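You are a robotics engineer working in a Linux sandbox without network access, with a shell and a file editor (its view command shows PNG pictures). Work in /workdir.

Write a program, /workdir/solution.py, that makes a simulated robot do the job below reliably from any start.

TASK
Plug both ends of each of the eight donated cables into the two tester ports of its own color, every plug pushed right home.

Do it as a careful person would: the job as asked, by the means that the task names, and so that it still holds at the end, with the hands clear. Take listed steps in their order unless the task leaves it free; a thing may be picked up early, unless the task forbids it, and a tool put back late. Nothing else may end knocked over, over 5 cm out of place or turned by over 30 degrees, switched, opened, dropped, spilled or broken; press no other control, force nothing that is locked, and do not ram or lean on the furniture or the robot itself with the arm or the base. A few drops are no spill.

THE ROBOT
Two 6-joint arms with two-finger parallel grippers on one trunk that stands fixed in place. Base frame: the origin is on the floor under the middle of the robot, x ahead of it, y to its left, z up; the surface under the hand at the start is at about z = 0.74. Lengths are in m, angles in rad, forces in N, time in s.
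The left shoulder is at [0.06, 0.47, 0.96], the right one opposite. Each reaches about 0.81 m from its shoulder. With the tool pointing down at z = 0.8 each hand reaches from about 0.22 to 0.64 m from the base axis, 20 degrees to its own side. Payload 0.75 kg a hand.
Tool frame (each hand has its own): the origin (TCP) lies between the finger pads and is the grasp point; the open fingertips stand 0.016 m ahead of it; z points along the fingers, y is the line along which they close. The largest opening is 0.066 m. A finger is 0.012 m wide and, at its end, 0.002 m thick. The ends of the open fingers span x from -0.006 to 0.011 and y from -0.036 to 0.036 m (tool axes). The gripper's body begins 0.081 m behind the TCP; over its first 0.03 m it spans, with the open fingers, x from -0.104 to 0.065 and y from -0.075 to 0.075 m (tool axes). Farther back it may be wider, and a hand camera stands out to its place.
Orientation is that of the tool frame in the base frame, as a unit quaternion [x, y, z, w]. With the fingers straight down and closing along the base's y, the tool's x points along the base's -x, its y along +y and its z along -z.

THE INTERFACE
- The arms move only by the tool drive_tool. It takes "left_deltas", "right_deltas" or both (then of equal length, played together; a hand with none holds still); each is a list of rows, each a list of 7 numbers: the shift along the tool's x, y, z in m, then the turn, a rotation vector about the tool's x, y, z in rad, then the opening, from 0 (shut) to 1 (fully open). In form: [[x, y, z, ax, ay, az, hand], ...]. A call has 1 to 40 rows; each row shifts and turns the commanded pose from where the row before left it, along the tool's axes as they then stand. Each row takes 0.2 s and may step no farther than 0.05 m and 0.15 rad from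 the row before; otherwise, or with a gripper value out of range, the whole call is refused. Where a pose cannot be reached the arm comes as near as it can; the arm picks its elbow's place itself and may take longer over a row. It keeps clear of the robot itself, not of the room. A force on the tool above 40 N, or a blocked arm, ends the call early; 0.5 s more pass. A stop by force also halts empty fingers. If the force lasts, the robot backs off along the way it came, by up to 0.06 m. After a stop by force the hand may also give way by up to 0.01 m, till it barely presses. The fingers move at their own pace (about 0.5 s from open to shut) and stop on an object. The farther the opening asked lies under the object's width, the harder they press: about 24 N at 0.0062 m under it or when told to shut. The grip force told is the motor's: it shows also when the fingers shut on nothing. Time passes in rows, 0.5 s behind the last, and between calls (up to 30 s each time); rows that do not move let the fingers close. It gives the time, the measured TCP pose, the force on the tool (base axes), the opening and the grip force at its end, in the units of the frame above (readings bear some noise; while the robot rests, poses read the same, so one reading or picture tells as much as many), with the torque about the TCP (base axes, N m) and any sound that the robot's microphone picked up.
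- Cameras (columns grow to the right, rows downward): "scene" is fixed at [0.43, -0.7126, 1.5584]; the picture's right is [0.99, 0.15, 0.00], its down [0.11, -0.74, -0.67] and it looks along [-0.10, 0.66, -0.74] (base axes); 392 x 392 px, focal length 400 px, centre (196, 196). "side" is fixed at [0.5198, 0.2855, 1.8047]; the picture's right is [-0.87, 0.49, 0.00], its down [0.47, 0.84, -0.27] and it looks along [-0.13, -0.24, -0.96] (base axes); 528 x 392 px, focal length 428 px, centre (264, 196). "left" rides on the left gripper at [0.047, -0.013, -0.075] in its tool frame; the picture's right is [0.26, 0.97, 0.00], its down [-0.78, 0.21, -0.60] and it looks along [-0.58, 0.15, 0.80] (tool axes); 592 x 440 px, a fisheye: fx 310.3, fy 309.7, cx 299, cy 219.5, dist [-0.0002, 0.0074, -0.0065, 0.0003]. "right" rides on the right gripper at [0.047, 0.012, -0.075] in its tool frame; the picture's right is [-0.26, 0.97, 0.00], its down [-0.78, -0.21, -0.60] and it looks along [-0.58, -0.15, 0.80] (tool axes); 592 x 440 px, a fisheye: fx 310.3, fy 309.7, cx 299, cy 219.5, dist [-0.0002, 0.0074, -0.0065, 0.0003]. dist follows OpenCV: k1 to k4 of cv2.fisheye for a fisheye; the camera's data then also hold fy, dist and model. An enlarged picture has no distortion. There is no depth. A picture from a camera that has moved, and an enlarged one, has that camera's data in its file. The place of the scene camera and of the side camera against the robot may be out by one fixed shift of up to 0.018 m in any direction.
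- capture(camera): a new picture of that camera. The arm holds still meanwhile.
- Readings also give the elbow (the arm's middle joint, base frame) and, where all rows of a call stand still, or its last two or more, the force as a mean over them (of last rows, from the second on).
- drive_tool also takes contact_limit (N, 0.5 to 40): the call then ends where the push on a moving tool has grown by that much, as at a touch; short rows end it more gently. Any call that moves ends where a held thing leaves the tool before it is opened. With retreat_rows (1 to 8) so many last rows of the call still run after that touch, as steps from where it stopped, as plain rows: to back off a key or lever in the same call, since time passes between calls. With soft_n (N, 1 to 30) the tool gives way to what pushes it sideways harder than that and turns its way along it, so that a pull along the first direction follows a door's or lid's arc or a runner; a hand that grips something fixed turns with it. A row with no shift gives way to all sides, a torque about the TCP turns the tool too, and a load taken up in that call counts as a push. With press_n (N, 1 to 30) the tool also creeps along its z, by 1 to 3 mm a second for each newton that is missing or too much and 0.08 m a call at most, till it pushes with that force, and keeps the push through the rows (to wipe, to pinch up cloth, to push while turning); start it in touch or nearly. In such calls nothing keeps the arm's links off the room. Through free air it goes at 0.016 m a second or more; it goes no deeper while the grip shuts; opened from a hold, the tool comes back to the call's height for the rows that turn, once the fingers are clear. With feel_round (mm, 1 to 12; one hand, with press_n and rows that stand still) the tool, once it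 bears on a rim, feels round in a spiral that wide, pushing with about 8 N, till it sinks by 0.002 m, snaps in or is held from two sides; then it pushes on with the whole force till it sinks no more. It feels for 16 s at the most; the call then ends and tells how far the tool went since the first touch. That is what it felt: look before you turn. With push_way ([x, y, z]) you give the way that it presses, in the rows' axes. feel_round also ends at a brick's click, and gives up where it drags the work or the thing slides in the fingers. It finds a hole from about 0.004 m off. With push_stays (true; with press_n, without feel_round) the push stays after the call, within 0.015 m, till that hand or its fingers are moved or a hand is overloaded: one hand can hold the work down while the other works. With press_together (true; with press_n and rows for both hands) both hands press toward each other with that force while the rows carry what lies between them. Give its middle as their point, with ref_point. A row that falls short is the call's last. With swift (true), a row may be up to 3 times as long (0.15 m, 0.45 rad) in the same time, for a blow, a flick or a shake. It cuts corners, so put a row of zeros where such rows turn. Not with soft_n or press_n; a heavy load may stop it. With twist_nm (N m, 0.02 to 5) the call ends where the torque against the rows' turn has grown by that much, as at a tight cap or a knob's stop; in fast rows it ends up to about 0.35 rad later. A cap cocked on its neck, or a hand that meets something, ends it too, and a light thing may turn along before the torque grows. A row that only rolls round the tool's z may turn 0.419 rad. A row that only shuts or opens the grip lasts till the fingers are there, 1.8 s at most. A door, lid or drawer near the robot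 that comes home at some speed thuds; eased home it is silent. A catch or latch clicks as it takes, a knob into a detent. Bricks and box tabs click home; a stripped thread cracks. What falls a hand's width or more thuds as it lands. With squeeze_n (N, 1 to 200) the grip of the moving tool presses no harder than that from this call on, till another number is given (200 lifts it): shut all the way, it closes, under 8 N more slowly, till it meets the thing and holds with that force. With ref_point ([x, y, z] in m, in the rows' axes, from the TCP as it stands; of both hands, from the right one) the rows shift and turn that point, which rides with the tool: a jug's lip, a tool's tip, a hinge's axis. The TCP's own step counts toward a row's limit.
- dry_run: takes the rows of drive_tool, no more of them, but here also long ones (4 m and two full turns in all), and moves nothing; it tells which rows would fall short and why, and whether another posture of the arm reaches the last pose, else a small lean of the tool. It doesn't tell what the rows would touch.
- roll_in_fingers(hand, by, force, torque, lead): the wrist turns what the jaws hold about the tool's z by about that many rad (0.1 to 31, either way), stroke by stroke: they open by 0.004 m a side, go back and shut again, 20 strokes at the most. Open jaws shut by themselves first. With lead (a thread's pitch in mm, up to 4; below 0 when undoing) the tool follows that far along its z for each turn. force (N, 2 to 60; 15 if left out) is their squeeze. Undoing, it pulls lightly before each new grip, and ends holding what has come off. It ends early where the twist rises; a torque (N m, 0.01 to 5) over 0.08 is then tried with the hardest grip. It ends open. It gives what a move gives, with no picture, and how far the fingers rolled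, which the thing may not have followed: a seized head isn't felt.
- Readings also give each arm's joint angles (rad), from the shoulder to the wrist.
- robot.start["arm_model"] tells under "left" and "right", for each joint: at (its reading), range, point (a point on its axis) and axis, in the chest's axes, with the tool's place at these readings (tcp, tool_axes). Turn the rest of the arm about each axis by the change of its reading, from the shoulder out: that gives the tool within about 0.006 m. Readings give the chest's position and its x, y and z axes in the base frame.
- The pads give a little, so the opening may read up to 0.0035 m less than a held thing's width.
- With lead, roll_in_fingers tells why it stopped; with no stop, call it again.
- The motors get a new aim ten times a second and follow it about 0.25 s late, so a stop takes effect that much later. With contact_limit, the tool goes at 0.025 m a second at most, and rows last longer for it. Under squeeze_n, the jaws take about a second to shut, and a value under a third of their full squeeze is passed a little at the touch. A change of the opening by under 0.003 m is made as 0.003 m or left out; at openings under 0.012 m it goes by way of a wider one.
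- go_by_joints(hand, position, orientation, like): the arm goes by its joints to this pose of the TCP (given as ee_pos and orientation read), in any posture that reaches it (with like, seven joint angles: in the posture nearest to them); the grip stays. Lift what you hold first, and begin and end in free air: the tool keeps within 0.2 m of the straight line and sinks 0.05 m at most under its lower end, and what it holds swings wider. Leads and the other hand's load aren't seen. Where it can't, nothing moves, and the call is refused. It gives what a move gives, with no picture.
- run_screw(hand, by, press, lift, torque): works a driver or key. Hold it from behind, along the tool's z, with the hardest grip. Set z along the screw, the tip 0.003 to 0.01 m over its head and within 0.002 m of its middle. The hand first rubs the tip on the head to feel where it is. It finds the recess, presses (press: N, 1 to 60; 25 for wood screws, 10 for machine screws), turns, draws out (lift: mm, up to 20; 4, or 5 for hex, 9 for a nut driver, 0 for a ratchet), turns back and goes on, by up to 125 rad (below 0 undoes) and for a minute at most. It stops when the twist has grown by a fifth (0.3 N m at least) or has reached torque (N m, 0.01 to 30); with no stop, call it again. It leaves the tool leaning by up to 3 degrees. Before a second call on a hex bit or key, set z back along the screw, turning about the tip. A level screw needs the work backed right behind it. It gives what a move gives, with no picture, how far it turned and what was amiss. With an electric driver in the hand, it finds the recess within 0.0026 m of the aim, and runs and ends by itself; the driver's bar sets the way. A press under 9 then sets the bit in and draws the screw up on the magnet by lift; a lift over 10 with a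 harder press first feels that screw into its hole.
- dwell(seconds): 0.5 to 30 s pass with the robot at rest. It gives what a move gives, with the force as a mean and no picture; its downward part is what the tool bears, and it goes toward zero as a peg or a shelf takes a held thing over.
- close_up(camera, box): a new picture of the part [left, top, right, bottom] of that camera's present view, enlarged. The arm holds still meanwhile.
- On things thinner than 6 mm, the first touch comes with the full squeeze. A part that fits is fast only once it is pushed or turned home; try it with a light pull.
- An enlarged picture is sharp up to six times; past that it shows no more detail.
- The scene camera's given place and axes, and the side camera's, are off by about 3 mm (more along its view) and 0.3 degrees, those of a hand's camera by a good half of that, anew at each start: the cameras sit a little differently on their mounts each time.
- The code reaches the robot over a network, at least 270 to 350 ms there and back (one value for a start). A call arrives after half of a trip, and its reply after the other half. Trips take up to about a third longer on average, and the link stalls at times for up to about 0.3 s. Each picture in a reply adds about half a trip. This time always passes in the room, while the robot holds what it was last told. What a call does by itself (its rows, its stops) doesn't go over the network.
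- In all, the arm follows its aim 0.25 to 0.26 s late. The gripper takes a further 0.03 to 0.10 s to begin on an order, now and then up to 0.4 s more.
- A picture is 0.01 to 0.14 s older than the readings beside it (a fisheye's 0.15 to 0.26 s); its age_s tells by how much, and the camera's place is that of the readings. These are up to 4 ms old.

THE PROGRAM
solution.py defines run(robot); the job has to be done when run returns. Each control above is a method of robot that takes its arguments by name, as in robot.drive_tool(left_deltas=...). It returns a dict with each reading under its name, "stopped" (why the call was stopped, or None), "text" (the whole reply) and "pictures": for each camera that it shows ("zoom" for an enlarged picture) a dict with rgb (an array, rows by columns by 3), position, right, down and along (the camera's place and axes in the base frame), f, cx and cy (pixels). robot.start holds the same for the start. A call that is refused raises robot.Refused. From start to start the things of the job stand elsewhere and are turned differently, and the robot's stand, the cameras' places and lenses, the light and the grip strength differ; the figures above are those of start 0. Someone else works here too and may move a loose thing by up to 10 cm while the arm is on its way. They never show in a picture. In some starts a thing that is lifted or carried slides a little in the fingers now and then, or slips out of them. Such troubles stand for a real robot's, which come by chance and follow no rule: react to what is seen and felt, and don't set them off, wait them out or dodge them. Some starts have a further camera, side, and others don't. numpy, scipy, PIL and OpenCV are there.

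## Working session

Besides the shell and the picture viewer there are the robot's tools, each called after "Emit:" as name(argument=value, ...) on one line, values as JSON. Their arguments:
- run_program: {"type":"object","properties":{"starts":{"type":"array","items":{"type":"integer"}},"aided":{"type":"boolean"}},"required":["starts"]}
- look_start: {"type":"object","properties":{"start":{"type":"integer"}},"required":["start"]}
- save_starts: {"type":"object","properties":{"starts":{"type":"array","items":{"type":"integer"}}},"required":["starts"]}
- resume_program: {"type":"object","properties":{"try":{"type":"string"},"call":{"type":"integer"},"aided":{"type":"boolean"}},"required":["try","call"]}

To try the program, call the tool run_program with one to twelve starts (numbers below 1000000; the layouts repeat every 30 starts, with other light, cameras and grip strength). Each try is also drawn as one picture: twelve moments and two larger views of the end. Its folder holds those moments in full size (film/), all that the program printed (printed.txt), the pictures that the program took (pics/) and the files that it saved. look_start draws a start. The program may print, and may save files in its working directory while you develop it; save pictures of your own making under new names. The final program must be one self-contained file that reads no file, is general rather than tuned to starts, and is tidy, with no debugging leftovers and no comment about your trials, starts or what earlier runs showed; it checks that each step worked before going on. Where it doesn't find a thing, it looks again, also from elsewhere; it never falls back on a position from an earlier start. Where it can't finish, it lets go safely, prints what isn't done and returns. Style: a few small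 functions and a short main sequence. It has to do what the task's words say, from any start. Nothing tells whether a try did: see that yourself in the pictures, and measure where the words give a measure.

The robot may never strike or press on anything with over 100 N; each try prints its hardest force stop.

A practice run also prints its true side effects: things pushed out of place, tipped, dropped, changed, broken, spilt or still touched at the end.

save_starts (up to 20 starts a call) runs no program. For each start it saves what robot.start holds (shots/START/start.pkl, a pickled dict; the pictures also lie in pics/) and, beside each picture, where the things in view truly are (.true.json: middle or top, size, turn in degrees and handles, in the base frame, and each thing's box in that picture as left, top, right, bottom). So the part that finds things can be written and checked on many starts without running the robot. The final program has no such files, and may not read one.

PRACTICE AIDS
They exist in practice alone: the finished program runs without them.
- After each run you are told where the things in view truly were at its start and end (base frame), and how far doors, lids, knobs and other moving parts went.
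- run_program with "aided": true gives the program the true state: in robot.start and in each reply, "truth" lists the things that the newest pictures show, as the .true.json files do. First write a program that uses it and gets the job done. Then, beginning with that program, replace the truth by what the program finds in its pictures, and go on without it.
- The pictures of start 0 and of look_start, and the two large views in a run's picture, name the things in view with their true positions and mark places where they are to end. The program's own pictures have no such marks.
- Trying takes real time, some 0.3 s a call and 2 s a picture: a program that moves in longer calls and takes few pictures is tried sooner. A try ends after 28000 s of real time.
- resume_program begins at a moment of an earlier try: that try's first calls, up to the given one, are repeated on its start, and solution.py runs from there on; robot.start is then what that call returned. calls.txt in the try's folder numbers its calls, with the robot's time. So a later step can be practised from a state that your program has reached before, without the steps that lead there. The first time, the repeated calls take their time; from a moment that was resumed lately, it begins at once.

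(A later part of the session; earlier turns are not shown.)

Emit:
run_program(starts=[352,353,354,355,357,358,356,359,362,364,372,378])

```text
start 352: the program ran to its end; ended at 1672 s after 1039 calls; force stops 0; side effects: none; picture: runs/048_start352/film.png
truly, at the start (base frame, m): red cable middle [0.255, 0.153, 0.743]; red plug middle [0.351, 0.191, 0.745], turned -80.0 degrees; red plug middle [0.352, 0.146, 0.745], turned -80.0 degrees; blue cable middle [0.33, 0.227, 0.743]; blue plug middle [0.424, 0.242, 0.747], turned -89.0 degrees; blue plug middle [0.431, 0.198, 0.747], turned -89.0 degrees; yellow cable middle [0.278, 0.072, 0.743]; yellow plug middle [0.374, 0.105, 0.746], turned -84.0 degrees; yellow plug middle [0.373, 0.059, 0.746], turned -84.0 degrees; green cable middle [0.263, -0.123, 0.744]; green plug middle [0.358, -0.089, 0.746], turned -83.0 degrees; green plug middle [0.363, -0.137, 0.746], turned -81.0 degrees; orange cable middle [0.311, -0.024, 0.743]; orange plug middle [0.418, 0.007, 0.747], turned -85.0 degrees; orange plug middle [0.416, -0.038, 0.747], turned -85.0 degrees; white cable middle [0.269, -0.173, 0.744]
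truly, at the end (base frame, m): red cable middle [0.385, 0.242, 0.771]; red plug middle [0.48, 0.267, 0.792], turned -90.0 degrees; red plug middle [0.479, 0.222, 0.792], turned -90.0 degrees; blue cable middle [0.389, 0.158, 0.768]; blue plug middle [0.482, 0.177, 0.792], turned -90.0 degrees; blue plug middle [0.482, 0.132, 0.792], turned -89.0 degrees; yellow cable middle [0.388, 0.065, 0.776]; yellow plug middle [0.483, 0.088, 0.792], turned -90.0 degrees; yellow plug middle [0.482, 0.043, 0.792], turned -91.0 degrees; green cable middle [0.388, -0.039, 0.769]; green plug middle [0.48, -0.003, 0.792], turned -89.0 degrees; green plug middle [0.48, -0.048, 0.792], turned -90.0 degrees; orange cable middle [0.39, -0.127, 0.77]; orange plug middle [0.491, -0.093, 0.792], turned -90.0 degrees; orange plug middle [0.491, -0.138, 0.792], turned -90.0 degrees; white cable middle [0.393, -0.191, 0.768]
Letting go and looking again: the arm fell short

start 353: the program ran to its end; ended at 1560 s after 959 calls; force stops 0; side effects: none; picture: runs/048_start353/film.png
truly, at the start (base frame, m): red cable middle [0.307, 0.235, 0.743]; red plug middle [0.411, 0.228, 0.745], turned -107.0 degrees; red plug middle [0.391, 0.187, 0.745], turned -107.0 degrees; blue cable middle [0.305, 0.374, 0.743]; blue plug middle [0.401, 0.356, 0.747], turned -113.0 degrees; blue plug middle [0.389, 0.313, 0.747], turned -113.0 degrees; yellow cable middle [0.276, 0.148, 0.743]; yellow plug middle [0.378, 0.141, 0.746], turned -106.0 degrees; yellow plug middle [0.359, 0.099, 0.746], turned -106.0 degrees; green cable middle [0.269, -0.047, 0.743]; green plug middle [0.365, -0.027, 0.746], turned -92.0 degrees; green plug middle [0.37, -0.072, 0.746], turned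 -92.0 degrees; orange cable middle [0.334, 0.011, 0.743]; orange plug middle [0.438, 0.05, 0.747], turned -81.0 degrees; orange plug middle [0.439, 0.005, 0.747], turned -81.0 degrees; white cable middle [0.291, -0.18, 0.743]
truly, at the end (base frame, m): red cable middle [0.385, 0.292, 0.771]; red plug middle [0.48, 0.317, 0.792], turned -90.0 degrees; red plug middle [0.479, 0.272, 0.792], turned -90.0 degrees; blue cable middle [0.387, 0.21, 0.77]; blue plug middle [0.482, 0.228, 0.792], turned -91.0 degrees; blue plug middle [0.482, 0.182, 0.791], turned -90.0 degrees; yellow cable middle [0.388, 0.114, 0.772]; yellow plug middle [0.482, 0.138, 0.792], turned -90.0 degrees; yellow plug middle [0.482, 0.092, 0.791], turned -89.0 degrees; green cable middle [0.385, 0.027, 0.772]; green plug middle [0.48, 0.047, 0.792], turned -90.0 degrees; green plug middle [0.48, 0.002, 0.792], turned -89.0 degrees; orange cable middle [0.39, -0.076, 0.768]; orange plug middle [0.49, -0.042, 0.792], turned -90.0 degrees; orange plug middle [0.491, -0.088, 0.792], turned -90.0 degrees; white cable middle [0.389, -0.152, 0.774]
Letting go and looking again: the fingers didn't get hold of a green plug
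Letting go and looking again: the fingers didn't get hold of a green plug

start 354: the program ran to its end; ended at 1504 s after 954 calls; force stops 0; side effects: none; picture: runs/048_start354/film.png
truly, at the start (base frame, m): red cable middle [0.259, 0.16, 0.743]; red plug middle [0.362, 0.154, 0.745], turned -105.0 degrees; red plug middle [0.343, 0.112, 0.745], turned -105.0 degrees; blue cable middle [0.346, 0.229, 0.743]; blue plug middle [0.442, 0.244, 0.747], turned -94.0 degrees; blue plug middle [0.445, 0.198, 0.747], turned -94.0 degrees; yellow cable middle [0.348, 0.079, 0.743]; yellow plug middle [0.449, 0.098, 0.746], turned -94.0 degrees; yellow plug middle [0.439, 0.054, 0.746], turned -94.0 degrees; green cable middle [0.349, -0.141, 0.745]; green plug middle [0.429, -0.086, 0.746], turned -71.0 degrees; green plug middle [0.452, -0.126, 0.746], turned -70.0 degrees; orange cable middle [0.308, -0.038, 0.743]; orange plug middle [0.412, 0.003, 0.747], turned -80.0 degrees; orange plug middle [0.414, -0.042, 0.747], turned -80.0 degrees; white cable middle [0.329, -0.194, 0.743]
truly, at the end (base frame, m): red cable middle [0.386, 0.242, 0.769]; red plug middle [0.48, 0.268, 0.791], turned -90.0 degrees; red plug middle [0.479, 0.222, 0.791], turned -90.0 degrees; blue cable middle [0.388, 0.152, 0.768]; blue plug middle [0.482, 0.177, 0.792], turned -90.0 degrees; blue plug middle [0.482, 0.132, 0.792], turned -89.0 degrees; yellow cable middle [0.389, 0.058, 0.775]; yellow plug middle [0.483, 0.087, 0.792], turned -90.0 degrees; yellow plug middle [0.483, 0.043, 0.792], turned -90.0 degrees; green cable middle [0.385, -0.024, 0.772]; green plug middle [0.48, -0.003, 0.792], turned -90.0 degrees; green plug middle [0.48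, -0.048, 0.792], turned -90.0 degrees; orange cable middle [0.39, -0.126, 0.768]; orange plug middle [0.491, -0.092, 0.792], turned -90.0 degrees; orange plug middle [0.491, -0.138, 0.792], turned -90.0 degrees; white cable middle [0.387, -0.203, 0.779]
Letting go and looking again: the fingers didn't get hold of a blue plug
Letting go and looking again: stopped in row 12 (left hand): the held thing left the tool; the commanded pose is now the measured one

start 355: the program ran to its end; ended at 1622 s after 989 calls; force stops 1, the hardest at 40 N; side effects: none; picture: runs/048_start355/film.png
truly, at the start (base frame, m): red cable middle [0.305, 0.218, 0.743]; red plug middle [0.408, 0.23, 0.745], turned -95.0 degrees; red plug middle [0.397, 0.186, 0.745], turned -95.0 degrees; blue cable middle [0.333, 0.323, 0.743]; blue plug middle [0.425, 0.355, 0.747], turned -85.0 degrees; blue plug middle [0.436, 0.31, 0.747], turned -85.0 degrees; yellow cable middle [0.352, 0.108, 0.743]; yellow plug middle [0.446, 0.146, 0.746], turned -81.0 degrees; yellow plug middle [0.448, 0.1, 0.746], turned -81.0 degrees; green cable middle [0.308, -0.056, 0.743]; green plug middle [0.404, -0.039, 0.746], turned -94.0 degrees; green plug middle [0.407, -0.085, 0.746], turned -94.0 degrees; orange cable middle [0.319, 0.045, 0.743]; orange plug middle [0.43, 0.057, 0.747], turned -95.0 degrees; orange plug middle [0.42, 0.012, 0.747], turned -95.0 degrees; white cable middle [0.283, -0.16, 0.743]
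truly, at the end (base frame, m): red cable middle [0.385, 0.292, 0.772]; red plug middle [0.48, 0.317, 0.792], turned -90.0 degrees; red plug middle [0.479, 0.272, 0.792], turned -90.0 degrees; blue cable middle [0.389, 0.205, 0.769]; blue plug middle [0.482, 0.227, 0.792], turned -90.0 degrees; blue plug middle [0.482, 0.182, 0.792], turned -90.0 degrees; yellow cable middle [0.389, 0.114, 0.774]; yellow plug middle [0.483, 0.138, 0.792], turned -90.0 degrees; yellow plug middle [0.483, 0.092, 0.792], turned -90.0 degrees; green cable middle [0.385, 0.028, 0.772]; green plug middle [0.48, 0.048, 0.792], turned -90.0 degrees; green plug middle [0.48, 0.003, 0.792], turned -91.0 degrees; orange cable middle [0.391, -0.077, 0.769]; orange plug middle [0.491, -0.043, 0.792], turned -90.0 degrees; orange plug middle [0.49, -0.088, 0.792], turned -90.0 degrees; white cable middle [0.389, -0.153, 0.773]

start 357: the program ran to its end; ended at 1666 s after 1015 calls; force stops 0; side effects: none; picture: runs/048_start357/film.png
truly, at the start (base frame, m): red cable middle [0.252, 0.085, 0.743]; red plug middle [0.322, 0.161, 0.745], turned -55.0 degrees; red plug middle [0.342, 0.12, 0.745], turned -55.0 degrees; blue cable middle [0.274, 0.282, 0.743]; blue plug middle [0.371, 0.269, 0.747], turned -111.0 degrees; blue plug middle [0.361, 0.225, 0.747], turned -111.0 degrees; yellow cable middle [0.326, 0.104, 0.745]; yellow plug middle [0.423, 0.125, 0.746], turned -89.0 degrees; yellow plug middle [0.418, 0.079, 0.746], turned -89.0 degrees; green cable middle [0.338, -0.125, 0.743]; green plug middle [0.431, -0.094, 0.746], turned -86.0 degrees; green plug middle [0.44, -0.139, 0.746], turned -86.0 degrees; orange cable middle [0.324, -0.017, 0.743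]; orange plug middle [0.435, -0.009, 0.747], turned -97.0 degrees; orange plug middle [0.423, -0.053, 0.747], turned -97.0 degrees; white cable middle [0.263, -0.193, 0.744]
truly, at the end (base frame, m): red cable middle [0.404, 0.205, 0.77]; red plug middle [0.48, 0.267, 0.791], turned -90.0 degrees; red plug middle [0.479, 0.223, 0.792], turned -91.0 degrees; blue cable middle [0.388, 0.15, 0.771]; blue plug middle [0.482, 0.178, 0.792], turned -90.0 degrees; blue plug middle [0.482, 0.132, 0.792], turned -90.0 degrees; yellow cable middle [0.414, 0.104, 0.774]; yellow plug middle [0.483, 0.043, 0.792], turned -91.0 degrees; yellow plug middle [0.482, 0.088, 0.792], turned -90.0 degrees; green cable middle [0.385, -0.023, 0.773]; green plug middle [0.48, -0.003, 0.792], turned -91.0 degrees; green plug middle [0.48, -0.048, 0.792], turned -90.0 degrees; orange cable middle [0.389, -0.127, 0.768]; orange plug middle [0.49, -0.092, 0.792], turned -90.0 degrees; orange plug middle [0.49, -0.138, 0.792], turned -90.0 degrees; white cable middle [0.388, -0.203, 0.776]

start 358: the program ran to its end; ended at 1476 s after 897 calls; force stops 0; side effects: none; picture: runs/048_start358/film.png
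truly, at the start (base frame, m): red cable middle [0.304, 0.165, 0.743]; red plug middle [0.406, 0.184, 0.745], turned -92.0 degrees; red plug middle [0.397, 0.139, 0.745], turned -92.0 degrees; blue cable middle [0.339, 0.253, 0.743]; blue plug middle [0.436, 0.264, 0.747], turned -97.0 degrees; blue plug middle [0.437, 0.219, 0.747], turned -97.0 degrees; yellow cable middle [0.298, 0.029, 0.743]; yellow plug middle [0.378, 0.091, 0.746], turned -68.0 degrees; yellow plug middle [0.394, 0.048, 0.746], turned -64.0 degrees; green cable middle [0.329, -0.114, 0.743]; green plug middle [0.424, -0.087, 0.746], turned -88.0 degrees; green plug middle [0.431, -0.132, 0.746], turned -88.0 degrees; orange cable middle [0.273, 0.0, 0.745]; orange plug middle [0.383, 0.005, 0.747], turned -98.0 degrees; orange plug middle [0.374, -0.04, 0.747], turned -102.0 degrees; white cable middle [0.357, -0.204, 0.743]
truly, at the end (base frame, m): red cable middle [0.385, 0.242, 0.771]; red plug middle [0.48, 0.267, 0.792], turned -90.0 degrees; red plug middle [0.479, 0.222, 0.792], turned -90.0 degrees; blue cable middle [0.388, 0.153, 0.768]; blue plug middle [0.482, 0.177, 0.792], turned -90.0 degrees; blue plug middle [0.482, 0.132, 0.792], turned -89.0 degrees; yellow cable middle [0.388, 0.063, 0.775]; yellow plug middle [0.482, 0.088, 0.792], turned -90.0 degrees; yellow plug middle [0.483, 0.042, 0.792], turned -90.0 degrees; green cable middle [0.385, -0.023, 0.772]; green plug middle [0.48, -0.003, 0.792], turned -90.0 degrees; green plug middle [0.48, -0.048, 0.792], turned -90.0 degrees; orange cable middle [0.39, -0.127, 0.768]; orange plug middle [0.49, -0.093, 0.792], turned -90.0 degrees; orange plug middle [0.491, -0.138, 0.792], turned -90.0 degrees; white cable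 middle [0.388, -0.203, 0.775]

start 356: the program ran to its end; ended at 1448 s after 915 calls; force stops 0; side effects: none; picture: runs/048_start356/film.png
truly, at the start (base frame, m): red cable middle [0.404, 0.231, 0.743]; red plug middle [0.494, 0.282, 0.745], turned -73.0 degrees; red plug middle [0.501, 0.237, 0.745], turned -73.0 degrees; blue cable middle [0.378, 0.392, 0.743]; blue plug middle [0.474, 0.413, 0.747], turned -91.0 degrees; blue plug middle [0.479, 0.368, 0.747], turned -91.0 degrees; yellow cable middle [0.354, 0.162, 0.743]; yellow plug middle [0.454, 0.183, 0.746], turned -90.0 degrees; yellow plug middle [0.448, 0.138, 0.746], turned -90.0 degrees; green cable middle [0.335, -0.051, 0.744]; green plug middle [0.408, 0.012, 0.746], turned -63.0 degrees; green plug middle [0.437, -0.024, 0.746], turned -64.0 degrees; orange cable middle [0.371, 0.092, 0.743]; orange plug middle [0.482, 0.106, 0.747], turned -94.0 degrees; orange plug middle [0.473, 0.061, 0.747], turned -94.0 degrees; white cable middle [0.326, -0.085, 0.744]
truly, at the end (base frame, m): red cable middle [0.435, 0.342, 0.771]; red plug middle [0.53, 0.367, 0.792], turned -90.0 degrees; red plug middle [0.529, 0.322, 0.792], turned -90.0 degrees; blue cable middle [0.439, 0.253, 0.769]; blue plug middle [0.532, 0.277, 0.792], turned -90.0 degrees; blue plug middle [0.532, 0.232, 0.792], turned -90.0 degrees; yellow cable middle [0.438, 0.164, 0.775]; yellow plug middle [0.533, 0.188, 0.792], turned -90.0 degrees; yellow plug middle [0.532, 0.143, 0.792], turned -90.0 degrees; green cable middle [0.437, 0.083, 0.768]; green plug middle [0.53, 0.097, 0.792], turned -90.0 degrees; green plug middle [0.53, 0.053, 0.792], turned -90.0 degrees; orange cable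 middle [0.439, -0.027, 0.772]; orange plug middle [0.54, 0.008, 0.792], turned -91.0 degrees; orange plug middle [0.541, -0.038, 0.792], turned -90.0 degrees; white cable middle [0.439, -0.101, 0.771]

start 359: the program ran to its end; ended at 1681 s after 1062 calls; force stops 0; side effects: none; picture: runs/048_start359/film.png
truly, at the start (base frame, m): red cable middle [0.314, 0.248, 0.743]; red plug middle [0.414, 0.216, 0.745], turned -120.0 degrees; red plug middle [0.382, 0.182, 0.745], turned -119.0 degrees; blue cable middle [0.271, 0.292, 0.745]; blue plug middle [0.366, 0.314, 0.747], turned -90.0 degrees; blue plug middle [0.373, 0.269, 0.747], turned -89.0 degrees; yellow cable middle [0.316, 0.124, 0.743]; yellow plug middle [0.418, 0.13, 0.746], turned -99.0 degrees; yellow plug middle [0.405, 0.087, 0.746], turned -99.0 degrees; green cable middle [0.353, -0.085, 0.743]; green plug middle [0.447, -0.089, 0.746], turned -99.0 degrees; green plug middle [0.446, -0.135, 0.746], turned -99.0 degrees; orange cable middle [0.326, 0.013, 0.743]; orange plug middle [0.432, 0.046, 0.747], turned -84.0 degrees; orange plug middle [0.431, 0.0, 0.747], turned -84.0 degrees; white cable middle [0.258, -0.138, 0.743]
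truly, at the end (base frame, m): red cable middle [0.385, 0.292, 0.771]; red plug middle [0.48, 0.317, 0.792], turned -90.0 degrees; red plug middle [0.479, 0.272, 0.792], turned -90.0 degrees; blue cable middle [0.389, 0.201, 0.768]; blue plug middle [0.482, 0.228, 0.791], turned -90.0 degrees; blue plug middle [0.482, 0.182, 0.792], turned -90.0 degrees; yellow cable middle [0.388, 0.114, 0.775]; yellow plug middle [0.482, 0.137, 0.792], turned -90.0 degrees; yellow plug middle [0.483, 0.093, 0.792], turned -90.0 degrees; green cable middle [0.387, 0.035, 0.771]; green plug middle [0.48, 0.048, 0.792], turned -90.0 degrees; green plug middle [0.48, 0.003, 0.792], turned -91.0 degrees; orange cable middle [0.389, -0.074, 0.768]; orange plug middle [0.491, -0.043, 0.792], turned -90.0 degrees; orange plug middle [0.49, -0.088, 0.792], turned -90.0 degrees; white cable middle [0.389, -0.153, 0.774]

start 362: the program ran to its end; ended at 1502 s after 934 calls; force stops 0; side effects: none; picture: runs/048_start362/film.png
truly, at the start (base frame, m): red cable middle [0.393, 0.255, 0.743]; red plug middle [0.497, 0.263, 0.745], turned -98.0 degrees; red plug middle [0.484, 0.22, 0.745], turned -98.0 degrees; blue cable middle [0.322, 0.342, 0.743]; blue plug middle [0.417, 0.365, 0.747], turned -89.0 degrees; blue plug middle [0.423, 0.32, 0.747], turned -89.0 degrees; yellow cable middle [0.357, 0.164, 0.743]; yellow plug middle [0.458, 0.181, 0.746], turned -93.0 degrees; yellow plug middle [0.45, 0.136, 0.746], turned -93.0 degrees; green cable middle [0.368, -0.016, 0.743]; green plug middle [0.463, 0.008, 0.746], turned -90.0 degrees; green plug middle [0.468, -0.037, 0.746], turned -90.0 degrees; orange cable middle [0.313, 0.058, 0.743];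 orange plug middle [0.424, 0.094, 0.747], turned -78.0 degrees; orange plug middle [0.411, 0.056, 0.747], turned -76.0 degrees; white cable middle [0.366, -0.118, 0.743]
truly, at the end (base frame, m): red cable middle [0.435, 0.344, 0.771]; red plug middle [0.53, 0.368, 0.792], turned -90.0 degrees; red plug middle [0.529, 0.323, 0.792], turned -90.0 degrees; blue cable middle [0.439, 0.25, 0.768]; blue plug middle [0.532, 0.278, 0.792], turned -91.0 degrees; blue plug middle [0.532, 0.233, 0.792], turned -90.0 degrees; yellow cable middle [0.439, 0.164, 0.774]; yellow plug middle [0.533, 0.188, 0.792], turned -90.0 degrees; yellow plug middle [0.533, 0.143, 0.792], turned -89.0 degrees; green cable middle [0.435, 0.077, 0.771]; green plug middle [0.53, 0.098, 0.791], turned -91.0 degrees; green plug middle [0.53, 0.053, 0.792], turned -90.0 degrees; orange cable middle [0.439, -0.027, 0.77]; orange plug middle [0.54, 0.008, 0.792], turned -90.0 degrees; orange plug middle [0.541, -0.037, 0.792], turned -90.0 degrees; white cable middle [0.438, -0.103, 0.774]

start 364: the program ran to its end; ended at 1489 s after 938 calls; force stops 1, the hardest at 40 N; side effects: none; picture: runs/048_start364/film.png
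truly, at the start (base frame, m): red cable middle [0.323, 0.209, 0.747]; red plug middle [0.424, 0.217, 0.746], turned -100.0 degrees; red plug middle [0.416, 0.175, 0.746], turned -99.0 degrees; blue cable middle [0.366, 0.241, 0.743]; blue plug middle [0.432, 0.313, 0.747], turned -57.0 degrees; blue plug middle [0.463, 0.28, 0.747], turned -55.0 degrees; yellow cable middle [0.393, 0.185, 0.744]; yellow plug middle [0.497, 0.196, 0.746], turned -91.0 degrees; yellow plug middle [0.48, 0.153, 0.746], turned -94.0 degrees; green cable middle [0.377, -0.063, 0.743]; green plug middle [0.472, -0.042, 0.746], turned -91.0 degrees; green plug middle [0.477, -0.087, 0.746], turned -91.0 degrees; orange cable middle [0.368, 0.016, 0.743]; orange plug middle [0.478, 0.038, 0.747], turned -90.0 degrees; orange plug middle [0.472, -0.007, 0.747], turned -90.0 degrees; white cable middle [0.323, -0.161, 0.743]
truly, at the end (base frame, m): red cable middle [0.435, 0.292, 0.77]; red plug middle [0.529, 0.318, 0.791], turned -91.0 degrees; red plug middle [0.529, 0.273, 0.792], turned -90.0 degrees; blue cable middle [0.439, 0.2, 0.768]; blue plug middle [0.532, 0.228, 0.791], turned -90.0 degrees; blue plug middle [0.532, 0.182, 0.792], turned -90.0 degrees; yellow cable middle [0.439, 0.112, 0.775]; yellow plug middle [0.533, 0.138, 0.792], turned -90.0 degrees; yellow plug middle [0.533, 0.093, 0.792], turned -90.0 degrees; green cable middle [0.435, 0.029, 0.773]; green plug middle [0.53, 0.048, 0.792], turned -91.0 degrees; green plug middle [0.53, 0.003, 0.792], turned -91.0 degrees; orange cable middle [0.44, -0.073, 0.768]; orange plug middle [0.541, -0.042, 0.792], turned -90.0 degrees; orange plug middle [0.541, -0.087, 0.792], turned -90.0 degrees; white cable middle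 [0.439, -0.152, 0.771]

start 372: the program ran to its end; ended at 1805 s after 1105 calls; force stops 0; side effects: none; picture: runs/048_start372/film.png
truly, at the start (base frame, m): red cable middle [0.3, 0.134, 0.744]; red plug middle [0.363, 0.21, 0.745], turned -56.0 degrees; red plug middle [0.385, 0.184, 0.745], turned -49.0 degrees; blue cable middle [0.327, 0.382, 0.743]; blue plug middle [0.421, 0.356, 0.747], turned -119.0 degrees; blue plug middle [0.404, 0.313, 0.747], turned -119.0 degrees; yellow cable middle [0.322, 0.125, 0.746]; yellow plug middle [0.421, 0.14, 0.747], turned -90.0 degrees; yellow plug middle [0.417, 0.096, 0.746], turned -96.0 degrees; green cable middle [0.321, -0.082, 0.743]; green plug middle [0.408, -0.051, 0.746], turned -73.0 degrees; green plug middle [0.427, -0.093, 0.746], turned -73.0 degrees; orange cable middle [0.328, 0.03, 0.743]; orange plug middle [0.439, 0.045, 0.747], turned -93.0 degrees; orange plug middle [0.43, 0.001, 0.747], turned -93.0 degrees; white cable middle [0.254, -0.129, 0.744]
truly, at the end (base frame, m): red cable middle [0.399, 0.258, 0.77]; red plug middle [0.48, 0.317, 0.792], turned -89.0 degrees; red plug middle [0.479, 0.272, 0.792], turned -88.0 degrees; blue cable middle [0.386, 0.212, 0.778]; blue plug middle [0.482, 0.227, 0.792], turned -90.0 degrees; blue plug middle [0.482, 0.182, 0.792], turned -90.0 degrees; yellow cable middle [0.409, 0.155, 0.773]; yellow plug middle [0.483, 0.138, 0.792], turned -90.0 degrees; yellow plug middle [0.483, 0.093, 0.792], turned -91.0 degrees; green cable middle [0.388, 0.043, 0.773]; green plug middle [0.48, 0.048, 0.792], turned -90.0 degrees; green plug middle [0.48, 0.003, 0.792], turned -90.0 degrees; orange cable middle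 [0.39, -0.075, 0.768]; orange plug middle [0.491, -0.042, 0.792], turned -90.0 degrees; orange plug middle [0.491, -0.088, 0.792], turned -90.0 degrees; white cable middle [0.389, -0.153, 0.773]

start 378: the program ran to its end; ended at 1599 s after 957 calls; force stops 0; side effects: none; picture: runs/048_start378/film.png
truly, at the start (base frame, m): red cable middle [0.276, 0.168, 0.743]; red plug middle [0.364, 0.223, 0.745], turned -70.0 degrees; red plug middle [0.372, 0.178, 0.745], turned -70.0 degrees; blue cable middle [0.294, 0.274, 0.743]; blue plug middle [0.385, 0.311, 0.747], turned -81.0 degrees; blue plug middle [0.398, 0.267, 0.747], turned -81.0 degrees; yellow cable middle [0.274, 0.095, 0.744]; yellow plug middle [0.37, 0.13, 0.746], turned -78.0 degrees; yellow plug middle [0.363, 0.111, 0.746], turned -66.0 degrees; green cable middle [0.297, -0.077, 0.743]; green plug middle [0.389, -0.044, 0.746], turned -84.0 degrees; green plug middle [0.4, -0.088, 0.746], turned -84.0 degrees; orange cable middle [0.271, 0.05, 0.744]; orange plug middle [0.377, 0.033, 0.747], turned -109.0 degrees; orange plug middle [0.368, 0.006, 0.747], turned -105.0 degrees; white cable middle [0.294, -0.162, 0.743]
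truly, at the end (base frame, m): red cable middle [0.385, 0.29, 0.771]; red plug middle [0.48, 0.317, 0.792], turned -90.0 degrees; red plug middle [0.479, 0.272, 0.792], turned -90.0 degrees; blue cable middle [0.388, 0.201, 0.768]; blue plug middle [0.481, 0.227, 0.792], turned -90.0 degrees; blue plug middle [0.482, 0.182, 0.792], turned -90.0 degrees; yellow cable middle [0.4, 0.078, 0.787]; yellow plug middle [0.482, 0.137, 0.792], turned -89.0 degrees; yellow plug middle [0.482, 0.092, 0.792], turned -89.0 degrees; green cable middle [0.386, 0.027, 0.77]; green plug middle [0.48, 0.048, 0.792], turned -90.0 degrees; green plug middle [0.48, 0.002, 0.792], turned -90.0 degrees; orange cable middle [0.423, -0.014, 0.791]; orange plug middle [0.491, -0.087, 0.792], turned -90.0 degrees; orange plug middle [0.491, -0.042, 0.792], turned -89.0 degrees; white cable middle [0.389, -0.153, 0.775]
Letting go and looking again: the fingers didn't get hold of a orange plug
```

```bash
cd /workdir && OMP_NUM_THREADS=1 python3 tools/last.py 048; for d in runs/048*; do echo $d; cat $d/printed.txt; done; for s in 354; do grep -n -i "left the tool\|thud" runs/048_start$s/calls.txt | head; done; head -c 600 runs/048_start354/calls.txt; ls tools
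```

```text
352 red -0.2,0/-0.6,0 blu -0.3,0/-0.5,0 yel -0.0,1/0.1,2 gre -0.7,1/-0.5,0 ora inf,0/inf,0 whi 0.1,1/-0.3,1 pur -0.1,1/0.4,2 pin -0.2,0/-0.2,0
353 red -0.5,0/-0.5,0 blu -0.2,2/-0.3,0 yel 0.2,1/1.0,0 gre -0.5,0/-0.5,0 ora 0.3,0/-0.5,0 whi -0.4,2/-0.3,0 pur -0.1,0/-0.2,0 pin -0.0,1/-0.1,0
354 red -0.0,0/-0.4,0 blu -0.2,1/-0.2,1 yel -0.5,1/-0.5,0 gre -0.7,0/-0.4,0 ora -0.1,1/-0.3,0 whi -0.5,1/0.9,0 pur -0.1,0/-0.9,0 pin -0.8,3/-0.5,5
355 red -0.5,0/-0.6,0 blu -0.5,1/-0.5,0 yel -0.4,1/-0.4,0 gre -0.2,0/-0.7,0 ora -0.8,1/-0.1,0 whi -0.1,1/-0.1,1 pur -0.7,1/0.0,0 pin -0.4,0/-0.6,0
356 red -0.4,0/-0.7,0 blu -0.8,1/-0.4,0 yel -0.5,1/0.4,0 gre -0.8,0/-0.7,0 ora 0.3,2/-0.6,0 whi -0.1,2/-0.4,1 pur -0.6,0/-0.5,0 pin -0.4,0/-0.5,1
357 red 0.1,0/-0.6,1 blu -0.4,1/-0.8,0 yel 0.3,1/-0.1,1 gre -0.2,1/-0.5,0 ora 0.8,0/0.4,0 whi -0.4,1/-0.5,1 pur 0.5,1/-0.4,1 pin -0.3,0/-0.5,1
358 red -0.2,0/-0.5,0 blu 0.2,0/-0.7,0 yel 0.7,1/-0.2,0 gre inf,0/inf,0 ora 0.2,0/-0.6,0 whi 0.3,2/-0.3,0 pur -0.6,0/-0.3,0 pin -0.6,0/-0.9,0
359 red -0.7,0/-0.7,0 blu 0.0,1/-0.4,0 yel 0.6,1/-0.1,1 gre -0.4,1/-0.6,1 ora 0.1,0/0.7,0 whi -0.0,0/-0.2,1 pur -0.7,1/-0.5,0 pin -0.2,0/-0.2,1
362 red -0.4,1/-0.6,0 blu -0.3,1/-0.7,0 yel -0.4,1/-0.0,0 gre 0.3,1/-0.7,0 ora 0.5,1/-0.5,0 whi 0.5,1/-0.4,0 pur -0.5,0/-0.3,1 pin -0.2,0/-0.3,0
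364 red 1.0,1/-0.4,0 blu -0.4,1/-0.9,0 yel -0.6,0/-0.5,0 gre -0.4,1/-0.7,0 ora -0.3,1/-0.5,0 whi 0.2,1/0.5,1 pur 0.1,0/-0.5,0 pin -0.2,0/-0.5,1
372 red -0.4,1/-0.3,2 blu -0.5,2/-0.5,0 yel -0.3,1/-0.6,1 gre -0.2,0/-0.7,0 ora -0.7,1/-0.7,0 whi -0.4,1/-0.3,0 pur -0.4,1/-0.2,1 pin -0.6,0/-0.3,0
378 red -0.6,0/-0.7,0 blu 0.8,1/-0.6,0 yel 0.0,0/0.4,0 gre -1.2,4/1.3,4 ora -0.3,0/-0.5,1 whi -0.4,1/-0.7,1 pur -0.1,1/-0.0,0 pin -0.5,0/-0.8,1
runs/048_start352
Letting go and looking again: the arm fell short
runs/048_start353
Letting go and looking again: the fingers didn't get hold of a green plug
Letting go and looking again: the fingers didn't get hold of a green plug
runs/048_start354
Letting go and looking again: the fingers didn't get hold of a blue plug
Letting go and looking again: stopped in row 12 (left hand): the held thing left the tool; the commanded pose is now the measured one
runs/048_start355
runs/048_start356
runs/048_start357
runs/048_start358
runs/048_start359
runs/048_start362
runs/048_start364
runs/048_start372
runs/048_start378
Letting go and looking again: the fingers didn't get hold of a orange plug
1 4.3 s drive_tool
2 7.3 s drive_tool
3 7.7 s capture
4 10.2 s drive_tool
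5 10.6 s capture
6 13.2 s drive_tool
7 13.5 s capture
8 16.2 s drive_tool
9 16.5 s capture
10 19.5 s drive_tool
11 19.8 s capture
12 22.7 s drive_tool
13 24.5 s drive_tool
14 24.9 s capture
15 27.2 s drive_tool
16 27.5 s capture
17 30.1 s drive_tool
18 30.4 s capture
19 33.0 s drive_tool
20 33.4 s capture
21 36.3 s drive_tool
22 36.6 s capture
23 41.2 s drive_tool
24 43.6 s drive_tool
25 44.0 s capture
26 46.5 s drive_tool
27 46.8 s capture
28 50.2 s drive_tool
29 50.5 s capture
30 51.3 s close_up
31 53.3 s drive_tool
32__pycache__
brief.py
build.sh
cam0.py
desync.py
dev.py
drives.py
ends.py
exp.py
final.sh
fitkin.py
go.sh
last.py
maps.py
mont.py
pics.py
plot.py
stack.sh
sum.py
t_bias.py
t_cal.py
t_dims.py
t_dims2.py
t_drift.py
t_dry.py
t_fence.py
t_gap2.py
t_gaps.py
t_guard.py
t_guard2.py
t_hand.py
t_k.py
t_layout.py
t_meas.py
t_order.py
t_over.py
t_port.py
t_push.py
t_reach.py
t_reg.py
t_review.py
t_spot.py
t_spot2.py
t_stand.py
t_top.py
t_twin.py
whites.py
```

View /workdir/v/last_048.png

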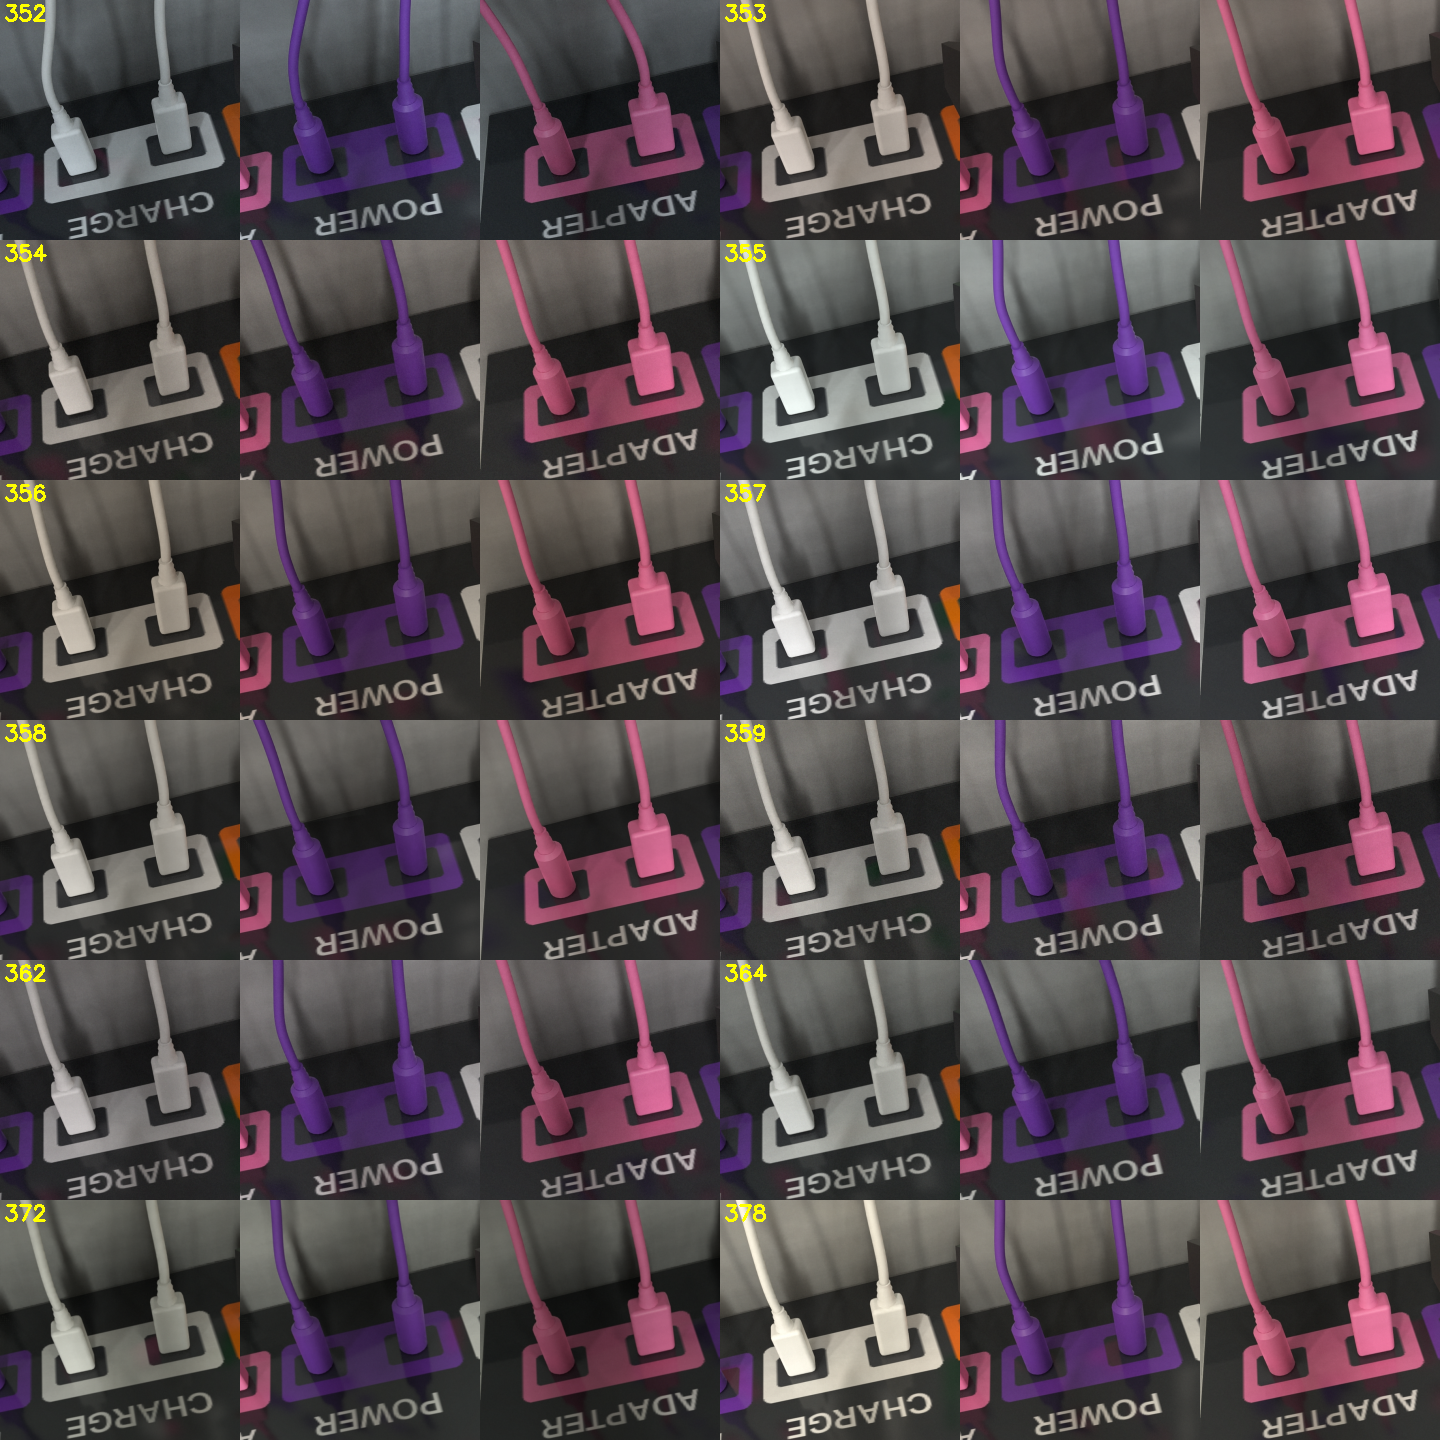

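View /workdir/runs/048_start378/film.png

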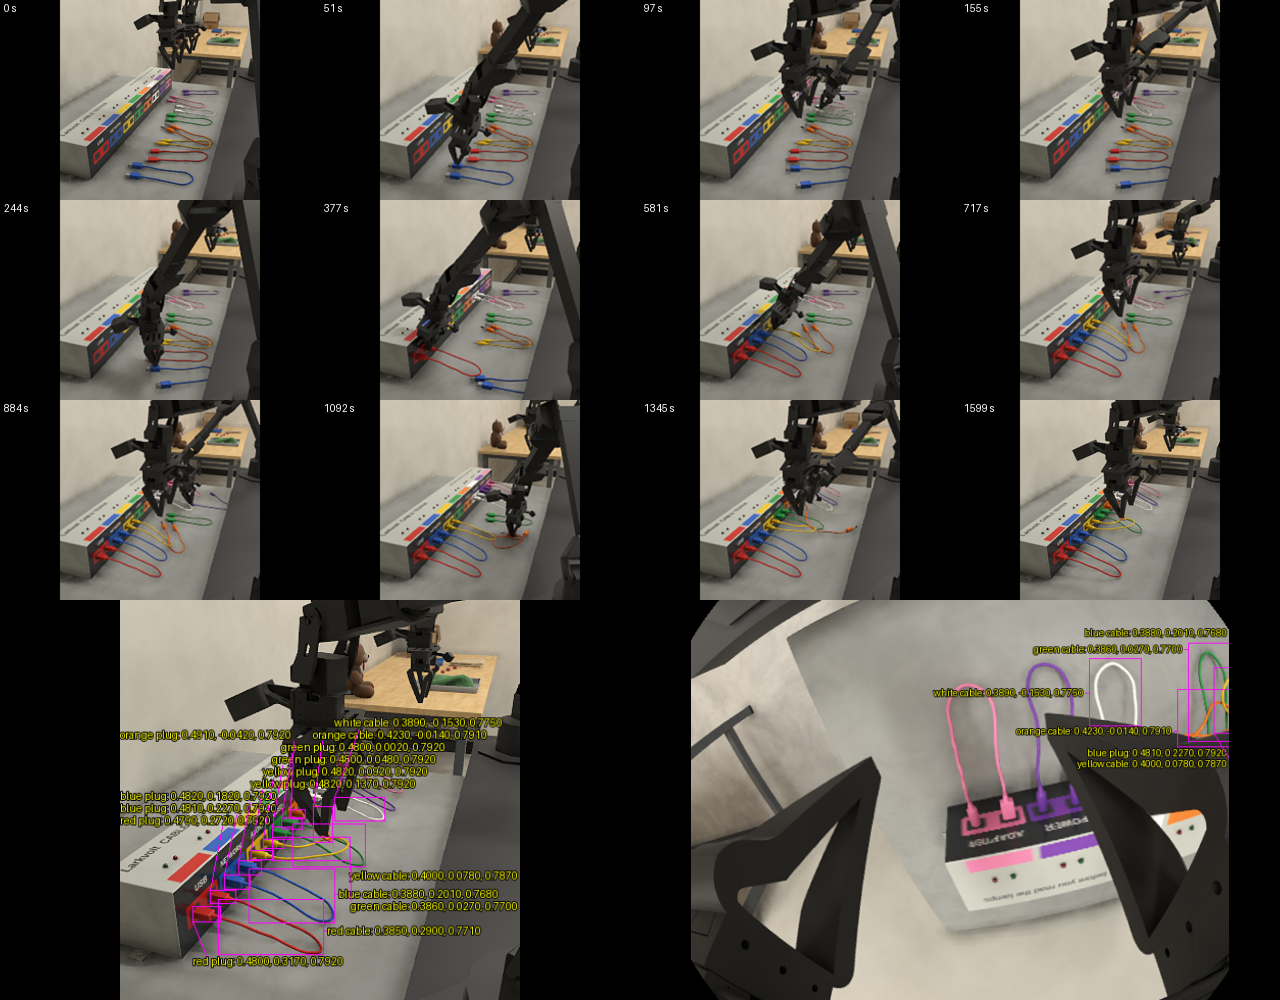

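```bash
cd /workdir && cmp final.py solution.py && echo unchanged; cat runs/04[678]_*/printed.txt | sed 's/of a .* plug/of a plug/' | sort | uniq -c; grep -n "open(\|import os\|pickle\|imwrite\|truth" solution.py
```

```text
unchanged
      1 Letting go and looking again: stopped in row 12 (left hand): the held thing left the tool; the commanded pose is now the measured one
      1 Letting go and looking again: the arm fell short
      7 Letting go and looking again: the fingers didn't get hold of a plug
      2 Letting go and looking again: the plug won't go in
621:def is_clear_open(tool):
1019:    hover, ease = best((hover, 50 * is_clear_open(hover) - hand.effort(hover) - cost) for hover, cost in hovers)
```

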